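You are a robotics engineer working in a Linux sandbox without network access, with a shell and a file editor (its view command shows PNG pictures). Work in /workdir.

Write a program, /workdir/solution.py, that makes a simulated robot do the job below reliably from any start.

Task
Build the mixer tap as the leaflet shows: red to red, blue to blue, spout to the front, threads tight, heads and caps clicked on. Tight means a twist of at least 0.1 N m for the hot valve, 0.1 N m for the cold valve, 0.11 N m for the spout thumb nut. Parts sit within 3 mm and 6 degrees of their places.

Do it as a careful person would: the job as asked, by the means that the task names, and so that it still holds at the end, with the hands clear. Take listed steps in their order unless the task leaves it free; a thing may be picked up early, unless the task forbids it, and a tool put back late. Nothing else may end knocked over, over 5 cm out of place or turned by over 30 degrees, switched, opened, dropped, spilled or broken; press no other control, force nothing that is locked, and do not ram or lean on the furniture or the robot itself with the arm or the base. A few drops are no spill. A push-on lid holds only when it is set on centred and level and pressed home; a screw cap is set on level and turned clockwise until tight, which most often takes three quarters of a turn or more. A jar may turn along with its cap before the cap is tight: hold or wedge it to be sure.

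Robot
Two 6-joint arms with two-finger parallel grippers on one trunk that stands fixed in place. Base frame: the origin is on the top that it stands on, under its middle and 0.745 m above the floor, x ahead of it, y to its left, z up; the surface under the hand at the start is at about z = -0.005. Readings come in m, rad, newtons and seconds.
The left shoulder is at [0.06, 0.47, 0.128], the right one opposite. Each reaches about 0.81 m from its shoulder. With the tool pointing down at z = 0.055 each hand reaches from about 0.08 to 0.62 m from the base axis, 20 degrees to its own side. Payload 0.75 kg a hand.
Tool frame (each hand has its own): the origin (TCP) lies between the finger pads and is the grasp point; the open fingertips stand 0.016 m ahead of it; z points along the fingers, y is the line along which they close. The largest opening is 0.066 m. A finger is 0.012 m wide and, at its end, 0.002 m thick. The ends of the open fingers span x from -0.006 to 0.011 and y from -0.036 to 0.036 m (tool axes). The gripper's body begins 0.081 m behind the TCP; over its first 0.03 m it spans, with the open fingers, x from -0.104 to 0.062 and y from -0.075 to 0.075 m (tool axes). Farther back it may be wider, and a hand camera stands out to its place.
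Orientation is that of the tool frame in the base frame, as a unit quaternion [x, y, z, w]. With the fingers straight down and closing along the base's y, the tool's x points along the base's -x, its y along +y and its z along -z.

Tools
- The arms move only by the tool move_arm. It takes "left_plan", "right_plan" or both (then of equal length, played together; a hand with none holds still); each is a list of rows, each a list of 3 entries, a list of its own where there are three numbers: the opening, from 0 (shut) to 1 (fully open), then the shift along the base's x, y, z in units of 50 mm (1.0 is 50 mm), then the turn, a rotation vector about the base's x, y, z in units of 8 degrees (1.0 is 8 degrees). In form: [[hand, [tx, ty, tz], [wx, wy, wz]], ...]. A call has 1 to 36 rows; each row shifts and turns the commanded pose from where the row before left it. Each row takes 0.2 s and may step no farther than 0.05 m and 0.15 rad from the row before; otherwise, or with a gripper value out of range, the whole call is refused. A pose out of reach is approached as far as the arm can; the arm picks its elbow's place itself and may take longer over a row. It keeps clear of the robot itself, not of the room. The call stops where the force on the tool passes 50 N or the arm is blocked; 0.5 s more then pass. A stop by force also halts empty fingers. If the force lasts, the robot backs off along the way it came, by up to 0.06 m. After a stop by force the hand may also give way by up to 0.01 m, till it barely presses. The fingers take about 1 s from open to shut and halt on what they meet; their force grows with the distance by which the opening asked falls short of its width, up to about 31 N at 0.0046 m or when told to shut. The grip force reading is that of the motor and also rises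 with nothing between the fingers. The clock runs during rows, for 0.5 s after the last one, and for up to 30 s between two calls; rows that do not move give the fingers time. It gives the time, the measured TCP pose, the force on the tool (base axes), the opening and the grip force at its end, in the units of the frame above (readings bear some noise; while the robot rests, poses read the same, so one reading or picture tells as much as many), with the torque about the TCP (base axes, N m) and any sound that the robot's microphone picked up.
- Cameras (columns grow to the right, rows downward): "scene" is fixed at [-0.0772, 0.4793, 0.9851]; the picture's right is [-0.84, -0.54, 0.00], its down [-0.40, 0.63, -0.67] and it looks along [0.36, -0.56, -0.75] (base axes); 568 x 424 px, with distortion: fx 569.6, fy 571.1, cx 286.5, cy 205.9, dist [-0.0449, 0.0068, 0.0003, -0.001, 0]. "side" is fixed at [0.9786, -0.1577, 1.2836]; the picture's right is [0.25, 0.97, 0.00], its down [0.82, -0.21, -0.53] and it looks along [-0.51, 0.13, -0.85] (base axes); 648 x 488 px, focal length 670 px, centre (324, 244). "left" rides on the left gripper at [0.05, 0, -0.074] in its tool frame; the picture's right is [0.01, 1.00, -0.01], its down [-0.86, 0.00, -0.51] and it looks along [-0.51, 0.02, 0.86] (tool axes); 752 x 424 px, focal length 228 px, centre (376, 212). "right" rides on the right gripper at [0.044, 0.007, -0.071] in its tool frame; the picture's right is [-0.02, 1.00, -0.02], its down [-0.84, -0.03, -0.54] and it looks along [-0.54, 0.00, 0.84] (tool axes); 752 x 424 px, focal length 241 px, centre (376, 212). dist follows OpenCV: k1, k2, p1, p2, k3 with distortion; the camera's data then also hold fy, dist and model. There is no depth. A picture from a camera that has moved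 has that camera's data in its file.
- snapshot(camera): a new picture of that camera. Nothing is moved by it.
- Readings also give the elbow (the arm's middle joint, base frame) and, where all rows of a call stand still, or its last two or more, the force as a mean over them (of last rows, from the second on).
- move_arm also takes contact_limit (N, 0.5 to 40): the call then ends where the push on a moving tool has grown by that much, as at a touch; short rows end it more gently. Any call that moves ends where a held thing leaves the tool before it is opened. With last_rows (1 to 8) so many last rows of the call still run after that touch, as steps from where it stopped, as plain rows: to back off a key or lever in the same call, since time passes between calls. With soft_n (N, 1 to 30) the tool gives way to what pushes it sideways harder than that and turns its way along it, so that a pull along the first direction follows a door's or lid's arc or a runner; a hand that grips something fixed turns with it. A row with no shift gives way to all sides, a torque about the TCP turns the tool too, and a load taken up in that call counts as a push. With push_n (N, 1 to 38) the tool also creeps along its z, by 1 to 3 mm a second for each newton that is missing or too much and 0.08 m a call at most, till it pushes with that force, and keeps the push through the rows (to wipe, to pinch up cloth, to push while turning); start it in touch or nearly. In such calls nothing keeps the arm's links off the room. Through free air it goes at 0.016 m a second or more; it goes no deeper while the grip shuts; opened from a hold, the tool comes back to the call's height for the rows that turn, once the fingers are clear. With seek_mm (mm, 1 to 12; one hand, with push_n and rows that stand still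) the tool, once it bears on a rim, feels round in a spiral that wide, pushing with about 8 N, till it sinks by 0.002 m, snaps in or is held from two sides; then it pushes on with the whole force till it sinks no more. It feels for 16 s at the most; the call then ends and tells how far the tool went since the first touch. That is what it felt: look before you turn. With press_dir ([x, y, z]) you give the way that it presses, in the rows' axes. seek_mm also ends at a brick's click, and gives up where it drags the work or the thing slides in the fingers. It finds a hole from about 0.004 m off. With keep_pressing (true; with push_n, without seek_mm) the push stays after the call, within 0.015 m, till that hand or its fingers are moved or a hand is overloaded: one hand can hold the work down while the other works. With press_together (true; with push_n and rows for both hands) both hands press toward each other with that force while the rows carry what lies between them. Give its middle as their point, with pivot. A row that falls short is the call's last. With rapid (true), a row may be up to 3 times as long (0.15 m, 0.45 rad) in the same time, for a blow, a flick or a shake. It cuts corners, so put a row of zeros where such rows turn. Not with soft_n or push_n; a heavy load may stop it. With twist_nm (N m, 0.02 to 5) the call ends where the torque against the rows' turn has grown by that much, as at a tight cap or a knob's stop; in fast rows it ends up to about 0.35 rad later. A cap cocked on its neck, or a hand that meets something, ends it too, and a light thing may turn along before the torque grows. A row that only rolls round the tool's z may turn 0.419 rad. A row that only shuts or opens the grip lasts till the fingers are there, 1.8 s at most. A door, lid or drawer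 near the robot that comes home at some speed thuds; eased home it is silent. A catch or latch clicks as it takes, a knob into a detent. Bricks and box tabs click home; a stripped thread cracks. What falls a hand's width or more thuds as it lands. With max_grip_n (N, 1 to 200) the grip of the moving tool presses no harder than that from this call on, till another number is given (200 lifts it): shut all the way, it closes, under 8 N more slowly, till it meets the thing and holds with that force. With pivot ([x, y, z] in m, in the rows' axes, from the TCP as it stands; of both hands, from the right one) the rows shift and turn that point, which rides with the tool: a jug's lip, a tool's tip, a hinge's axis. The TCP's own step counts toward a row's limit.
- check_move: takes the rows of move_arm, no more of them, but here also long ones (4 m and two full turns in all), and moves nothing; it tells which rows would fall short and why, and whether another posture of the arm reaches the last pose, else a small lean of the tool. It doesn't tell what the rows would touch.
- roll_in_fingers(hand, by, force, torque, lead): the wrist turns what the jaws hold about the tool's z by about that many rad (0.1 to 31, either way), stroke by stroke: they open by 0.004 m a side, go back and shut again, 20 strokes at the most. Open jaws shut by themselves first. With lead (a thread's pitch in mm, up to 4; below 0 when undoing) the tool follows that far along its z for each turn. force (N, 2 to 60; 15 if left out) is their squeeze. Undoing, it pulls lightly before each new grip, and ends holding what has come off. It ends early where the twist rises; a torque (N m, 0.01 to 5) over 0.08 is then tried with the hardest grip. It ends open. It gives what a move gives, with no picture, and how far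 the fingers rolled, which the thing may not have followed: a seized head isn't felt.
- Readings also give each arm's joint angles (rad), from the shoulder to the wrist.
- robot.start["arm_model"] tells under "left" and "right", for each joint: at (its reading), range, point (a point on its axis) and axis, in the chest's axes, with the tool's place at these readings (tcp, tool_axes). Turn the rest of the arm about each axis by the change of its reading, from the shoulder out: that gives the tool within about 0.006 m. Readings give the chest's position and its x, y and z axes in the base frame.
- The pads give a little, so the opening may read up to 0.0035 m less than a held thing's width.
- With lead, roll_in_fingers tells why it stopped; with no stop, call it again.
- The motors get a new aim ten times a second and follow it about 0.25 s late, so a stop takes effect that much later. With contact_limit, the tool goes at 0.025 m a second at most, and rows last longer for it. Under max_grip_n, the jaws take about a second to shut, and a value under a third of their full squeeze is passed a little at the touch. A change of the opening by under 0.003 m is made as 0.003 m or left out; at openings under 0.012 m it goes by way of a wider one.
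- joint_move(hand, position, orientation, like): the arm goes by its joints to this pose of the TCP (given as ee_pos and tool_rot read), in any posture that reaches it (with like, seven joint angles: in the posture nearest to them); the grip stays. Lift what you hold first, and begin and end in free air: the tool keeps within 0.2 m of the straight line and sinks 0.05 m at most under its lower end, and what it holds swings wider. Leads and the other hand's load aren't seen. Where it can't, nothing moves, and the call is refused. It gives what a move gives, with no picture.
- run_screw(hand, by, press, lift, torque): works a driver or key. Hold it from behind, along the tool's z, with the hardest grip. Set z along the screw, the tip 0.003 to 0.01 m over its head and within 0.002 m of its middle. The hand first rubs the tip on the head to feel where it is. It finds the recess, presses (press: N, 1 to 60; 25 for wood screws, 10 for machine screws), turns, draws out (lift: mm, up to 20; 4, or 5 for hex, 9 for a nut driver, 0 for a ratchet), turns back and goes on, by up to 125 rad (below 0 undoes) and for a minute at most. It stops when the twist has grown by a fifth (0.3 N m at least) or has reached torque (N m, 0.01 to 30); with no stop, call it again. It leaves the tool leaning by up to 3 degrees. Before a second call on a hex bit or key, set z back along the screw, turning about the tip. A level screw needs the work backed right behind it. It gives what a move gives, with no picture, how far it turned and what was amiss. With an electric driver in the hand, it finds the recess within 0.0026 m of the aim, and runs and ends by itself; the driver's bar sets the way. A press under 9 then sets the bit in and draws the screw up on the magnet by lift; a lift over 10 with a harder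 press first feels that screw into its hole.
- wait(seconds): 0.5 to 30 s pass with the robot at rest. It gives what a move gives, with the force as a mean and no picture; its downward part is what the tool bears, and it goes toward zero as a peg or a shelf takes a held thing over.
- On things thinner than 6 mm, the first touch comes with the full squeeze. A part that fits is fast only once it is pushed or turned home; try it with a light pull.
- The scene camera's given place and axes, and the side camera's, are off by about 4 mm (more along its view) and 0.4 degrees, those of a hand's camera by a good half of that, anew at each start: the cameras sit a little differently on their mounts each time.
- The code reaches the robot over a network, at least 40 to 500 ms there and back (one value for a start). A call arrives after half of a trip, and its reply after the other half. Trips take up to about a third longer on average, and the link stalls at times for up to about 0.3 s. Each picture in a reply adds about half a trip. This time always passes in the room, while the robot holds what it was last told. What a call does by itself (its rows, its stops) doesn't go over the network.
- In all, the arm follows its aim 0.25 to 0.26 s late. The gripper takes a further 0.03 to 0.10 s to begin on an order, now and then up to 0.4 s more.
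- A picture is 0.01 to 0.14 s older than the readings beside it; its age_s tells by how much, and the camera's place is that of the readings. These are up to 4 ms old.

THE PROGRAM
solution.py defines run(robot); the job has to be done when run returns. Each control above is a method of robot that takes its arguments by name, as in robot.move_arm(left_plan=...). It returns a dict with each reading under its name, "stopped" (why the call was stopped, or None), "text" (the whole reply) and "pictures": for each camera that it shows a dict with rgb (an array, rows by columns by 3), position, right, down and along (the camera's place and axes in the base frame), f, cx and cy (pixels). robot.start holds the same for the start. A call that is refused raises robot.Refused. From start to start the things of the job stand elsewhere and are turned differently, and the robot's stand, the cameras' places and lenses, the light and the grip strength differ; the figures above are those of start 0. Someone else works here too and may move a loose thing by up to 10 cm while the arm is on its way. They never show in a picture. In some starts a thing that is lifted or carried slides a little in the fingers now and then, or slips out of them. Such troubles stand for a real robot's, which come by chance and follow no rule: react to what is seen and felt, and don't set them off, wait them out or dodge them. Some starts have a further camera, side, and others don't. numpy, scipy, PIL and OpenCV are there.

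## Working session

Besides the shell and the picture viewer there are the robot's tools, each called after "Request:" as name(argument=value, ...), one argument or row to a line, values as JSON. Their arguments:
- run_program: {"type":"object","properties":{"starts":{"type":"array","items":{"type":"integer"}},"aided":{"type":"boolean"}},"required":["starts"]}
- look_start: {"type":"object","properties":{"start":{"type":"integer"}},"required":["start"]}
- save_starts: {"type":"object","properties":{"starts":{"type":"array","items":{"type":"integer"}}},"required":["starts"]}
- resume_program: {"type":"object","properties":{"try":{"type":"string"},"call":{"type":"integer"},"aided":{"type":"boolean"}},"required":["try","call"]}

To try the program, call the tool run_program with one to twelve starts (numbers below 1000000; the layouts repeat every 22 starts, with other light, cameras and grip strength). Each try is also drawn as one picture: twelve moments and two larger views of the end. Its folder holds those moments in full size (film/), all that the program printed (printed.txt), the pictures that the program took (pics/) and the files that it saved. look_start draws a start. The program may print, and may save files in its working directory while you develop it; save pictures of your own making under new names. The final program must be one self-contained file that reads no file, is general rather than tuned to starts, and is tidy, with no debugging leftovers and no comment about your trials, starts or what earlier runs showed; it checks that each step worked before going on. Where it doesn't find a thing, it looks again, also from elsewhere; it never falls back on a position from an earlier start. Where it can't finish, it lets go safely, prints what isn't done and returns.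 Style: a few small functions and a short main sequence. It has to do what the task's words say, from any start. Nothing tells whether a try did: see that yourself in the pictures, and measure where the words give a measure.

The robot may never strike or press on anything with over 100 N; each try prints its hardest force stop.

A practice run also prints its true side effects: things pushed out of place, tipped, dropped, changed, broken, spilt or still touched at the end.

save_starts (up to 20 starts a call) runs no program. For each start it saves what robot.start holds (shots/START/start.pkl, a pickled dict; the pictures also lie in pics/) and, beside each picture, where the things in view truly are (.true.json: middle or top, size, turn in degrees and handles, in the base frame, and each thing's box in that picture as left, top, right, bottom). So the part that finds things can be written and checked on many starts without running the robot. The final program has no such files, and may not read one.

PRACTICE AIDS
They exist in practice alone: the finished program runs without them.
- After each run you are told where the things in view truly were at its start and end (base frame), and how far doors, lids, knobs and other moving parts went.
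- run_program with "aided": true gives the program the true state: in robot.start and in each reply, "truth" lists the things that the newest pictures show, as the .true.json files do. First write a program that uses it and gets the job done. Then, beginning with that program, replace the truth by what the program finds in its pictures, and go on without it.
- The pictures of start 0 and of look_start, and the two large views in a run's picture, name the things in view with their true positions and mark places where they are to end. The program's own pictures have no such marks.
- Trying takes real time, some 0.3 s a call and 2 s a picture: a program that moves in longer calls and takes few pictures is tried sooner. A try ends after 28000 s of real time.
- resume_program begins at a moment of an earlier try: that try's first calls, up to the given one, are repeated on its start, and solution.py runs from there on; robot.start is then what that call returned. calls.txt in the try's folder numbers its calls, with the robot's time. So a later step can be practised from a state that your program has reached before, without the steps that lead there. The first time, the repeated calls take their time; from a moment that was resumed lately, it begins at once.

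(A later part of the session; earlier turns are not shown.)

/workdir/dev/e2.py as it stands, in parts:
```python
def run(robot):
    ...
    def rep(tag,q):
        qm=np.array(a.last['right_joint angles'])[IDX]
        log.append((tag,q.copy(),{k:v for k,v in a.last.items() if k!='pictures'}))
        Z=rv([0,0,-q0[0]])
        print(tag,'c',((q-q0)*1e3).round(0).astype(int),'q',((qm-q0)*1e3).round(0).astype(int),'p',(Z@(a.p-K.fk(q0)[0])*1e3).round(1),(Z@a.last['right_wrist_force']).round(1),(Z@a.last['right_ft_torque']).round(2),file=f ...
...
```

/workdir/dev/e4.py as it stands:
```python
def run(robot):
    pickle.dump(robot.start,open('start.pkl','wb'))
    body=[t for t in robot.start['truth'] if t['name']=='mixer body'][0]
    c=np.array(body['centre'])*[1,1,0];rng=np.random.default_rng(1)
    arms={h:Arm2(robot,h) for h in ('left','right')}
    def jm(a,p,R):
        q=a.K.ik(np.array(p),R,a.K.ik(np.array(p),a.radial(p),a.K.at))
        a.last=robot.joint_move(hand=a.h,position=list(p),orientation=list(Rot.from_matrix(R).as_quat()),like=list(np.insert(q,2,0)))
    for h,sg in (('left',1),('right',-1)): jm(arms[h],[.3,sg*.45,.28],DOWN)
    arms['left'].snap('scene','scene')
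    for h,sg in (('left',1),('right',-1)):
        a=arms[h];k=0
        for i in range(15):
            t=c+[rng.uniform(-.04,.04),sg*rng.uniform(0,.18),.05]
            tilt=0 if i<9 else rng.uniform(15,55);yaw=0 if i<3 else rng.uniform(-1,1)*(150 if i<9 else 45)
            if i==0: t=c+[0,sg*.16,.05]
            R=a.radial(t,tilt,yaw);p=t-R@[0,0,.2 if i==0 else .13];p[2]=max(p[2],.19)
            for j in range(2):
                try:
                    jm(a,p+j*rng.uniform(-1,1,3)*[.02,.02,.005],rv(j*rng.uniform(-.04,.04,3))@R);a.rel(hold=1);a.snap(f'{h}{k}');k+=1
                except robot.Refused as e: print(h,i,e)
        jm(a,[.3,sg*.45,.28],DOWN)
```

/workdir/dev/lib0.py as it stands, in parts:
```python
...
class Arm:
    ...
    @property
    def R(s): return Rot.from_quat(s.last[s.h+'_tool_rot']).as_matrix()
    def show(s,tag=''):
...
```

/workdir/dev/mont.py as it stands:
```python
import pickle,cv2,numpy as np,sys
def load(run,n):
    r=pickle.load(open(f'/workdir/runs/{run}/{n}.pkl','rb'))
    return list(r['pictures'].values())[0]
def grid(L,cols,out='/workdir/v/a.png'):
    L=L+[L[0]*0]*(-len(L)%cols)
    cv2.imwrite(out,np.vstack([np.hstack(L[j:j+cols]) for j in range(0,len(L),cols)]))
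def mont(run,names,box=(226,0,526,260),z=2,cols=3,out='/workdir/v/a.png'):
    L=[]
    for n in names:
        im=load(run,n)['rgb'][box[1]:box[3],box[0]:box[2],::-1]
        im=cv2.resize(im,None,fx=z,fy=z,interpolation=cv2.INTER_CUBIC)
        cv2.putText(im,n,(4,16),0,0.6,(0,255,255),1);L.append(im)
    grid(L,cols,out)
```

```bash
mkdir -p /workdir/src; cd /workdir/src; cat > 10_geometry.py <<'E'
"""Builds the mixer tap in the leaflet's order.

Lengths are in mm. The work is planned in the board's frame (origin on its top, x away from the
robot) at the kit's nominal size; every hand picture ties the soft arms to that frame anew.
"""
from dataclasses import dataclass, field
from itertools import product

import cv2
import numpy as np
from numpy.linalg import inv, norm
from scipy.spatial.transform import Rotation

DEG = np.pi / 180
X, Y, Z = np.eye(3)


class Trouble(Exception):
    """A step did not work."""


# ---------------------------------------------------------------- poses

def pose(place=(0, 0, 0), turn=(0, 0, 0)):
    T = np.eye(4)
    T[:3, :3] = cv2.Rodrigues(np.array(turn, float))[0]
    T[:3, 3] = place
    return T


def spin(axis, angle):
    return pose(turn=axis * angle)


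def apply(T, points):
    return points @ np.swapaxes(T[..., :3, :3], -1, -2) + T[..., None, :3, 3]


def twist(T):
    return np.r_[T[:3, 3], Rotation.from_matrix(T[:3, :3]).as_rotvec()]


def slopes(function, x):
    """How the pose function(x) shifts and turns in its own frame with each entry of x."""
    back = inv(function(x))
    return np.array([twist(back @ function(x + step)) for step in np.eye(len(x)) * 1e-5]).T / 1e-5


def lean(T):
    return np.arccos(np.clip(T[2, 2], -1, 1))


def wrap(angle):
    return (angle + np.pi) % (2 * np.pi) - np.pi


E
cat > 20_shapes.py <<'E'
# ---------------------------------------------------------------- shapes

# How the log of red, green and blue differs between the inside and the outside of an edge.
ANY, WARM, COOL = (0, 0, 0), (1, 0, -1), (-1, 0, 1)
RED, BLUE, GOLD, DARK = (0.8, -0.8, 0), (-0.6, 0, 0.6), (0, 1.2, -1.2), (-0.2, -0.2, -0.2)


@dataclass
class Shape:
    solids: list                                # cylinders: radius, foot, top, cue of the outline or None
    rims: list                                  # circles: radius, height, cue[, inside lies below (1) or above (-1)]
    boxes: list = field(default_factory=list)   # half length, half width, foot, top, cue of the top's edge or None


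def port_shape(colour):
    return Shape([(25, 34, 40.5, None), (19, 40, 94.3, None), (19.15, 78.6, 90, colour), (13.7, 94, 97.2, None)],
                 [(24.8, 40.6, ANY), (19.15, 78.6, colour, -1), (19.15, 90, colour, 1), (13.7, 97.1, GOLD)])


def head_shape(colour):
    return Shape([(23, 0, 20, None), (18, 20, 32, None)], [(18, 32, ANY), (8.2, 32, colour)])


def cap_shape(colour):
    return Shape([(11, 4, 14, colour)], [(10, 15, colour)])


def valve_shape(colour):
    return Shape([(9.2, 0, 14, None), (9.3, 3, 8.5, colour), (16.5, 14, 17, GOLD), (13.5, 17, 31, GOLD),
                  (11.5, 31, 34, colour), (3.8, 34, 60, GOLD)],
                 [(9.3, 3, colour, -1), (9.3, 8.5, colour, 1), (11.5, 34, colour, 1), (16.5, 14, ANY), (3.8, 60, GOLD, 1)])


BOARD = Shape([], [], [(135, 300, -12, 0, WARM), (35, 125, 0, 34, ANY), (10, 90, 56, 80, None)])
BLOCK = Shape([], [(10.3, 18.2, DARK)], [(17, 17, 0, 18.2, ANY)])
POST = Shape([(19.5, 48, 89.6, None), (8.4, 89.6, 134, GOLD), (3, 134, 146, None)],
             [(19.4, 89.6, ANY), (8.4, 134, ANY)])
SEAL = Shape([(18.8, 0, 4, None)], [(18.8, 4, DARK), (18.8, 0, DARK)])
BEARING = Shape([(19.1, 0, 5, None)], [(19.1, 5, ANY), (9.9, 5, ANY)])
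SHROUD = Shape([(21.5, 0, 22, None)], [(21.5, 22, ANY), (4.7, 22, ANY)])
NUT = Shape([(16.5, 0, 14, None), (14.5, 14, 18, None)], [(14, 18, ANY)])
SPOUT = Shape([(18.2, 0, 39, None)], [(18.2, 39, ANY), (9.3, 39, ANY)])


def contour(shape, eye):
    """Rows of point, step along the edge, way to the outside and cue, in the shape's frame."""
    rows = []

    def add(points, steps, outside, cue):
        rows.append(np.hstack(np.broadcast_arrays(points, steps, outside, np.array(cue, float))))

    def line(a, b, outside, cue):
        count = int(norm(b - a) / 1.5) + 1
        add(a + (np.arange(count)[:, None] + 0.5) / count * (b - a), (b - a) / count, outside, cue)

    ring = np.exp(2j * np.pi * np.arange(90) / 90)
    out = np.c_[ring.real, ring.imag, np.zeros(90)]
    for radius, height, cue, *side in shape.rims:
        add(out * radius + Z * height, np.cross(Z, out) * radius * np.pi / 45, Z * side[0] if side else out, cue)
    for (radius, foot, top, cue), side in product(shape.solids, (-1, 1)):
        if cue and norm(eye[:2]) > radius:
            angle = np.arctan2(eye[1], eye[0]) + side * np.arccos(radius / norm(eye[:2]))
            way = X * np.cos(angle) + Y * np.sin(angle)
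            line(way * radius + Z * foot, way * radius + Z * top, way, cue)
    for (x, y, _, top, cue), side in product(shape.boxes, (-1, 1)):
        if cue:
            line(np.array([side * x, -y, top]), np.array([side * x, y, top]), side * X, cue)
            line(np.array([-x, side * y, top]), np.array([x, side * y, top]), side * Y, cue)
    return np.vstack(rows)


def hidden(points, eye, bodies):
    """Which points lie behind one of the bodies (pairs of shape and pose)."""
    behind = np.zeros(len(points), bool)
    for shape, T in bodies:
        start = apply(inv(T), points)
        ray = apply(inv(T), eye) - start + 1e-9
        nearest = -(start[:, :2] * ray[:, :2]).sum(1) / (ray[:, :2] ** 2).sum(1)
        for radius, foot, top, _ in shape.solids:
            first, last = np.sort(np.clip((np.array([[foot + 0.2], [top - 0.2]]) - start[:, 2]) / ray[:, 2], 0, 1), 0)
            passing = start[:, :2] + np.clip(nearest, first, last)[:, None] * ray[:, :2]
            behind |= (last > first) & (norm(passing, axis=1) < radius - 0.3)
        for x, y, foot, top, _ in shape.boxes:
            corners = np.array([[[0.3 - x, 0.3 - y, foot]], [[x - 0.3, y - 0.3, top - 0.3]]])
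            first, last = np.sort((corners - start) / ray, 0)
            behind |= last.min(1).clip(0, 1) > first.max(1).clip(0, 1)
    return behind


E
cat > 30_view.py <<'E'
# ---------------------------------------------------------------- pictures

def camera_pose(picture):
    axes = np.array([picture[name] for name in ("right", "down", "along")]).T
    return pose(np.array(picture["position"]) * 1000, Rotation.from_matrix(axes).as_rotvec())


class View:
    """A picture with its camera's pose in the board's frame."""

    def __init__(self, picture, T):
        self.T = T
        self.focal = np.array([picture["f"], picture.get("fy", picture["f"])])
        self.centre = np.array([picture["cx"], picture["cy"]]) - 0.5
        self.bend = picture.get("dist", (0, 0))
        self.rgb = cv2.GaussianBlur(picture["rgb"].astype(np.float32), (0, 0), 0.8)
        self.log = cv2.GaussianBlur(np.log(self.rgb + 24), (0, 0), 0.8)
        self.du, self.dv = (cv2.Sobel(self.log, -1, k, 1 - k) / 8 for k in (1, 0))
        self.clear = np.pad(np.ones(np.array(self.rgb.shape[:2]) - 6, np.uint8), 3)

    def pixels(self, local):
        flat = local[..., :2] / np.maximum(local[..., 2:], 1)
        r2 = np.minimum((flat ** 2).sum(-1, keepdims=True), 1)
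        return np.clip(flat * (1 + self.bend[0] * r2 + self.bend[1] * r2 ** 2) * self.focal + self.centre, -9e3, 9e3)

    def at(self, image, uv):
        u, v = np.moveaxis(np.rint(uv).astype(int), -1, 0)
        return image[v.clip(0, image.shape[0] - 1), u.clip(0, image.shape[1] - 1)]

    def project(self, edges, T):
        """Pixels, outward normals and lengths of the edges of a thing at pose (or poses) T."""
        T = inv(self.T) @ T
        uv, ahead, outside = (self.pixels(apply(T, edges[:, :3] + step)) for step in (0, edges[:, 3:6], edges[:, 6:9]))
        length = norm(ahead - uv, axis=-1) + 1e-9
        normal = (ahead - uv)[..., ::-1] * (1, -1) / length[..., None]
        return uv, normal * np.sign((normal * (outside - uv)).sum(-1, keepdims=True)), length

    def edges(self, bodies, others=(), frame=np.eye(4), spacing=3):
        """The bodies' edges that show, about `spacing` pixels apart, in the given frame."""
        rows, eye = [], self.T[:3, 3]
        for shape, T in bodies:
            local, M = contour(shape, apply(inv(T), eye)[0]), inv(frame) @ T
            rows.append(np.c_[apply(M, local[:, :3]), local[:, 3:6] @ M[:3, :3].T, local[:, 6:9] @ M[:3, :3].T, local[:, 9:]])
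        rows = np.vstack(rows)
        uv, _, length = self.project(rows, frame)
        rows = rows[(self.at(self.clear, uv) > 0) & (np.diff(np.cumsum(length) // spacing, prepend=0) > 0)]
        return rows[~hidden(apply(frame, rows[:, :3]), eye, [*bodies, *others])]

    def scores(self, edges, poses):
        """For each pose, how well the picture bears out the edges: about 0 for not at all, at most 1."""
        result, cue = [], edges[:, 9:].astype(np.float32)
        for batch in np.array_split(np.asarray(poses), len(poses) * len(edges) // 200000 + 1):
            uv, normal, _ = self.project(edges, batch)
            du, dv, nu, nv = self.at(self.du, uv), self.at(self.dv, uv), normal[..., :1], normal[..., 1:]
            across, along = du * nu + dv * nv, ((du * nv - dv * nu) ** 2).sum(-1)
            power = (across ** 2).sum(-1)
            agree = np.where(cue.any(1), np.tanh(-(across * cue).sum(-1) / 0.02), 1)
            score = np.maximum(power - 3 * along, 0) / (power + 0.001) * agree * self.at(self.clear, uv)
            result.append(score.sum(-1) / max(len(edges), 12))
        return np.concatenate(result)

    def match(self, edges, T, reach):
        """The nearest strong edge across each modelled one: pixel, normal and weight."""
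        uv, normal, _ = self.project(edges, T)
        offsets = np.arange(-reach - 1.5, reach + 1.6, 0.5)
        spots = (uv[:, None] + offsets[:, None] * normal[:, None]).astype(np.float32)
        rgb = cv2.remap(self.rgb, spots, None, cv2.INTER_CUBIC, borderMode=cv2.BORDER_REPLICATE).clip(0) + 24
        step = norm(rgb[:, 4:-1] - rgb[:, 2:-3], axis=2), norm(rgb[:, 3:-2] - rgb[:, 1:-4], axis=2)
        before, here, after = step[1][:, :-1], step[0][:, :-1], step[0][:, 1:]
        change, cue = np.log(rgb[:, :-6] / rgb[:, 6:]), edges[:, None, 9:]
        agree = np.where(cue.any(2), np.tanh((change * cue).sum(2) / 0.06).clip(0), 1)
        strength = np.tanh((norm(change, axis=2) - 0.05) / 0.25).clip(0) * agree * ((here > before) & (here >= after))
        best = np.arange(len(uv)), (strength * here ** 0.25 * np.exp(-(offsets[3:-3] / reach) ** 2)).argmax(1)
        shift = offsets[3:-3] + 0.25 * ((after - before) / (2 * here - before - after + 1e-6)).clip(-1, 1)
        return uv + shift[best][:, None] * normal, normal, strength[best]

    def fit(self, edges, T, expected, spread, reaches=(5, 4, 3, 2, 2)):
        """Pulls the pose T onto the picture: pose, what the picture tells of it, and the share of edges found."""
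        points, stiffness = edges[:, :3], inv(spread)
        if len(points) < 8:
            return T, np.zeros((6, 6)), 0.0
        moves = np.array([np.broadcast_to(a, points.shape) for a in np.eye(3)] + [np.cross(a, points) for a in np.eye(3)])
        for reach in reaches:
            found, normal, strength = self.match(edges, T, reach)
            uv = self.pixels(apply(inv(self.T) @ T, points))
            J = ((self.pixels(apply(inv(self.T) @ T, points + 1e-4 * moves)) - uv) * normal).sum(2).T / 1e-4
            gap, strayed, change = ((found - uv) * normal).sum(1), twist(inv(expected) @ T), np.zeros(6)
            for _ in range(4):
                close = 1 / (1 + ((gap - J @ change) * 3 / reach) ** 2)
                weighted = J.T * strength * close * 0.5
                change = np.linalg.solve(weighted @ J + stiffness, weighted @ gap - stiffness @ strayed)
            T = T @ pose(change[:3], change[3:])
        return T, weighted @ J, np.mean(np.minimum(3 * strength, 1) * close)


E
cat > ../dev/d1.py <<'E'
import sys,pickle,glob,json,time
for f in sorted(glob.glob('/workdir/src/[123]*.py')): exec(compile(open(f).read(),f,'exec'))
from mont import grid
np.set_printoptions(precision=2,suppress=True,linewidth=200)
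def draw(v,sets,z=2,box=None,text=''):
    im=cv2.resize(v.rgb[:,:,::-1].clip(0,255).astype(np.uint8),None,fx=z,fy=z,interpolation=cv2.INTER_CUBIC)
    for (e,T),col in zip(sets,[(0,255,0),(255,0,255),(255,255,0),(0,255,255)]*9):
        for u,w in (v.project(e,T)[0]+.5)*z-.5: cv2.circle(im,(int(u*8),int(w*8)),6,col,-1,cv2.LINE_AA,3)
    if box: im=np.pad(im,((400,400),(400,400),(0,0)))[400+box[1]*z:400+box[3]*z,400+box[0]*z:400+box[2]*z].copy()
    cv2.putText(im,text,(4,14),0,0.5,(0,255,255),1)
    return im
SHP={'valve seal':(SEAL,8),'valve shroud':(SHROUD,0),'spout bearing':(BEARING,8),'hot tap head':(head_shape(RED),0),'cold tap head':(head_shape(BLUE),0),'hot index cap':(cap_shape(RED),0),'cold index cap':(cap_shape(BLUE),0)}
FIX=[(BOARD,pose()),(POST,pose()),(port_shape(RED),pose(Y*90)),(port_shape(BLUE),pose(-Y*90)),(BLOCK,pose((-90,180,0))),(BLOCK,pose((-90,-180,0)))]
def true_board(truth):
    b=[t for t in truth if t['name']=='mixer body'][0];s=b['size'][0]/.2335
    return np.array([b['centre'][0]*1e3,b['centre'][1]*1e3,b['centre'][2]*1e3-75*s,(b['yaw']+90)*DEG,s])
def to_board(b,T):
    M=inv(pose(b[:3],Z*b[3]))@T;M[:3,3]/=b[4];return M
def fk(h,q):
    T=pose((60,470*h,128),Z*q[0])@spin(Y,q[1])@pose((60,0,300),Y*q[2])@pose(Z*300,Z*q[3])@spin(Y,q[4])@pose(Z*200,Z*q[5]);return T
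E
cat > ../dev/c1.py <<'E'
from d1 import *
# first pass: camera poses with a generous filter
out={}
for st in (0,3,7,21):
  run=f'../runs/010_start{st}/';S=pickle.load(open(run+'start.pkl','rb'));b0=true_board(S['truth'])
  bodies=FIX+[(SEAL,pose((-100,y,8))) for y in (-100,100)]+[(BEARING,pose((-50,-262,8))),(SPOUT,pose((100,64,0)))]
  oth=[(SHP[t['name']][0],pose(to_board(b0,pose(np.array(t['centre'])*1e3))[:3,3]*(1,1,0))) for t in S['truth'] if t['name'] in SHP and SHP[t['name']][1]==0]
  L=[]
  for h,sg in (('left',1),('right',-1)):
    x=np.zeros(5+6+6+3);P=np.diag(np.r_[2,2,2,.01,.005,[.01,.01,.015,.04,.05,.04],[2.5]*3,[.005]*3,[.02]*3]**2)
    for k in range(40):
        try: r=pickle.load(open(run+f'{h}{k}.pkl','rb'))
        except: break
        pic=r['pictures'][h];C=camera_pose(pic);q=np.array(r['state'][h+'_joint angles'])[[0,1,3,4,5,6]]*[-sg,1,1,-sg,1,-sg]
        if k==0: mount=inv(pose(np.array(r['state'][h+'_ee_pos'])*1e3,Rotation.from_quat(r['state'][h+'_tool_rot']).as_rotvec()))@C
        for it in range(3): q=q+np.linalg.lstsq(slopes(lambda q:fk(sg,q)@mount,q),twist(inv(fk(sg,q)@mount)@C),rcond=None)[0]
        T=fk(sg,q);Jq=slopes(lambda q:fk(sg,q)@pose((-20,0,-120)),q);g=-(T[:3,:3]@Jq[:3])[2]
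        def cam(y): return to_board(b0+y[:5],fk(sg,q+y[5:11]+y[20:26]+np.r_[0,y[17]*g[1]/500,y[18]*g[2]/300,0,y[19]*g[4]/80,0])@mount@pose(y[11:14],y[14:17]))
        y=np.r_[x,np.zeros(6)];Q=np.zeros((26,26));Q[:20,:20]=P;Q[20:,20:]=np.diag(np.array([.003,.003,.003,.01,.01,.01])**2)
        v=View(pic,cam(y));dark=(v.rgb.max(2)<62).astype(np.uint8);dark[:130]=0
        v.clear*=1-cv2.dilate(cv2.morphologyEx(dark,cv2.MORPH_OPEN,np.ones((9,9))),np.ones((9,9)))
        J=-slopes(cam,y);Sg=J@Q@J.T;T0=v.T
        e=v.edges(bodies,oth,T0,5);t=time.time()
        rng=min(8*DEG,3*np.sqrt(Sg[3,3]+Sg[4,4]));G=np.arange(-rng,rng,.5*DEG)
        Ts=np.array([T0@pose(turn=(a,b,c)) for a in G for b in G for c in ((-.05,-.025,0,.025,.05) if k<2 else (0,))])
        sc=v.scores(e[::2],Ts);T1=Ts[sc.argmax()]
        v.T=T0@inv(T1)@T0;e=v.edges(bodies,oth,T0,4);v.T=T0
        T1,H,qual=v.fit(e,T1,T0,Sg,(8,6,5,4,3,2,2))
        d=twist(inv(T0)@T1);y=y+Q@J.T@np.linalg.solve(Sg,d);Q=Q-Q@J.T@H@inv(np.eye(6)+Sg@H)@J@Q
        if qual>.5: x=y[:20];P=Q[:20,:20]
        Tc=T0@inv(T1)@T0
        out.setdefault((st,sg),[]).append((q,Tc,H,qual,mount,b0,r['state']))
        if k<2 or qual<.65: print(st,h,k,len(e),'score %.2f qual %.2f'%(sc.max(),qual),d[:3],d[3:]/DEG,'%.1fs'%(time.time()-t))
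        if k in (0,13): L.append(draw(v,[(e,T1)],1,(0,0,752,300),f'{st} {h} {k} {qual:.2f}'))
  if st==7: grid(L,2)
pickle.dump(out,open('c1.pkl','wb'))
E
cd ../dev; time python3 c1.py
```

```text
0 left 0 486 score 0.64 qual 0.75 [-0.82 -2.4   1.86] [-0.42 -1.12  0.46] 0.4s
0 left 1 488 score 0.65 qual 0.75 [ 0.12 -0.31  0.11] [-0.06 -0.07  0.06] 0.1s
0 left 13 582 score 0.63 qual 0.64 [-0.13  0.41  0.51] [0.07 0.03 0.04] 0.0s
0 left 18 454 score 0.56 qual 0.63 [ 1.17  0.57 -0.31] [-0.13  0.2   0.18] 0.0s
0 left 19 475 score 0.59 qual 0.64 [ 1.05 -0.04  0.31] [-0.1   0.14  0.07] 0.0s
0 right 0 457 score 0.51 qual 0.74 [-4.98  0.1  -4.35] [ 2.56 -0.21  1.26] 0.4s
0 right 1 430 score 0.66 qual 0.71 [-0.42 -0.14 -0.24] [ 0.12 -0.01  0.09] 0.1s
0 right 18 422 score 0.44 qual 0.56 [ 0.89 -2.2  -0.91] [-0.05  0.1   0.44] 0.0s
0 right 19 419 score 0.49 qual 0.57 [ 0.5  -0.99 -0.16] [-0.08  0.14  0.26] 0.0s
3 left 0 451 score 0.56 qual 0.73 [-5.3  -0.09  4.42] [-1.65  0.77  3.97] 0.4s
3 left 1 457 score 0.68 qual 0.76 [-0.58  0.1  -0.04] [-0.02  0.04  0.16] 0.1s
3 left 11 516 score 0.63 qual 0.64 [-0.26 -0.34 -0.06] [-0.01 -0.1  -0.04] 0.0s
3 left 16 438 score 0.59 qual 0.63 [-1.46 -0.83 -0.17] [ 0.28 -0.52 -0.18] 0.0s
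3 right 0 473 score 0.69 qual 0.76 [-5.16  0.74  0.14] [ 1.62  2.46 -1.44] 0.4s
3 right 1 470 score 0.70 qual 0.80 [-0.31  0.22 -0.2 ] [0.09 0.11 0.02] 0.1s
3 right 18 434 score 0.52 qual 0.62 [ 0.46 -0.44  1.8 ] [0.03 0.47 0.18] 0.0s
3 right 19 439 score 0.53 qual 0.61 [ 0.57 -0.91  0.34] [0.08 0.2  0.17] 0.0s
7 left 0 471 score 0.52 qual 0.71 [ 2.65 -0.8   5.72] [-0.58 -0.37  3.45] 0.4s
7 left 1 453 score 0.67 qual 0.72 [ 0.2  -0.12 -0.1 ] [-0.05  0.02  0.22] 0.1s
7 left 3 510 score 0.69 qual 0.64 [-0.2   0.08  0.38] [-0.03 -0.1   0.05] 0.0s
7 left 6 533 score 0.62 qual 0.63 [ 3.06  0.13 -0.51] [ 0.06 -0.04  0.06] 0.0s
7 left 7 542 score 0.67 qual 0.63 [ 0.14 -0.86 -0.33] [-0.16 -0.01  0.  ] 0.0s
7 left 15 487 score 0.62 qual 0.64 [-0.12  0.54  0.11] [ 0.09 -0.1   0.09] 0.0s
7 left 20 395 score 0.60 qual 0.61 [-0.65 -0.1   0.23] [ 0.1  -0.22 -0.1 ] 0.0s
7 left 21 410 score 0.51 qual 0.61 [-0.65 -0.37  0.02] [ 0.09 -0.11 -0.08] 0.0s
7 right 0 426 score 0.55 qual 0.78 [-5.02 -2.65 -0.48] [1.87 1.87 1.04] 0.4s
7 right 1 410 score 0.70 qual 0.76 [-0.38  0.03 -0.22] [0.02 0.06 0.05] 0.1s
7 right 18 441 score 0.52 qual 0.58 [0.13 0.07 0.77] [-0.06  0.13  0.12] 0.0s
7 right 19 432 score 0.50 qual 0.57 [ 0.09 -0.13  0.16] [0.01 0.01 0.07] 0.0s
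21 left 0 441 score 0.67 qual 0.73 [-0.79 -2.65  0.15] [-2.18 -2.85  0.93] 0.4s
21 left 1 448 score 0.70 qual 0.74 [0.05 0.16 0.2 ] [-0.09 -0.1   0.02] 0.1s
21 left 9 598 score 0.64 qual 0.62 [ 1.2  -1.03 -0.37] [ 0.35 -0.12 -0.04] 0.0s
21 left 16 476 score 0.46 qual 0.62 [-3.6   4.73  1.15] [-0.55  0.44 -0.14] 0.0s
21 left 18 450 score 0.58 qual 0.57 [-0.09  1.12  0.12] [ 0.01 -0.47 -0.24] 0.0s
21 left 19 478 score 0.58 qual 0.61 [0.59 1.02 0.83] [-0.12 -0.12 -0.04] 0.0s
21 left 24 545 score 0.57 qual 0.64 [ 1.35 -0.56  0.19] [-0.02  0.02  0.18] 0.0s
21 left 25 562 score 0.59 qual 0.64 [ 1.09 -0.32  0.36] [-0.04  0.03  0.18] 0.0s
21 left 26 443 score 0.58 qual 0.64 [-0.52  1.35  0.04] [-0.23 -0.06 -0.05] 0.0s
21 left 27 414 score 0.60 qual 0.64 [-0.36  1.21  0.08] [-0.19 -0.07 -0.07] 0.0s
21 right 0 452 score 0.32 qual 0.72 [ 0.48 -2.09  3.99] [ 1.21 -1.12  5.43] 0.4s
21 right 1 427 score 0.71 qual 0.73 [-0.7   0.04 -0.2 ] [-0.01 -0.1   0.4 ] 0.1s
21 right 10 511 score 0.70 qual 0.64 [-0.41 -0.14  0.13] [0.02 0.16 0.05] 0.0s
21 right 17 516 score 0.70 qual 0.64 [-0.29  0.01 -0.1 ] [0.03 0.09 0.03] 0.0s
21 right 18 428 score 0.50 qual 0.63 [-0.43  1.23  3.29] [-0.23  0.49  0.27] 0.0s
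21 right 19 423 score 0.54 qual 0.62 [0.19 0.1  0.26] [-0.03  0.07  0.19] 0.0s
real	0m18.930s
user	0m18.116s
sys	0m0.553s
```

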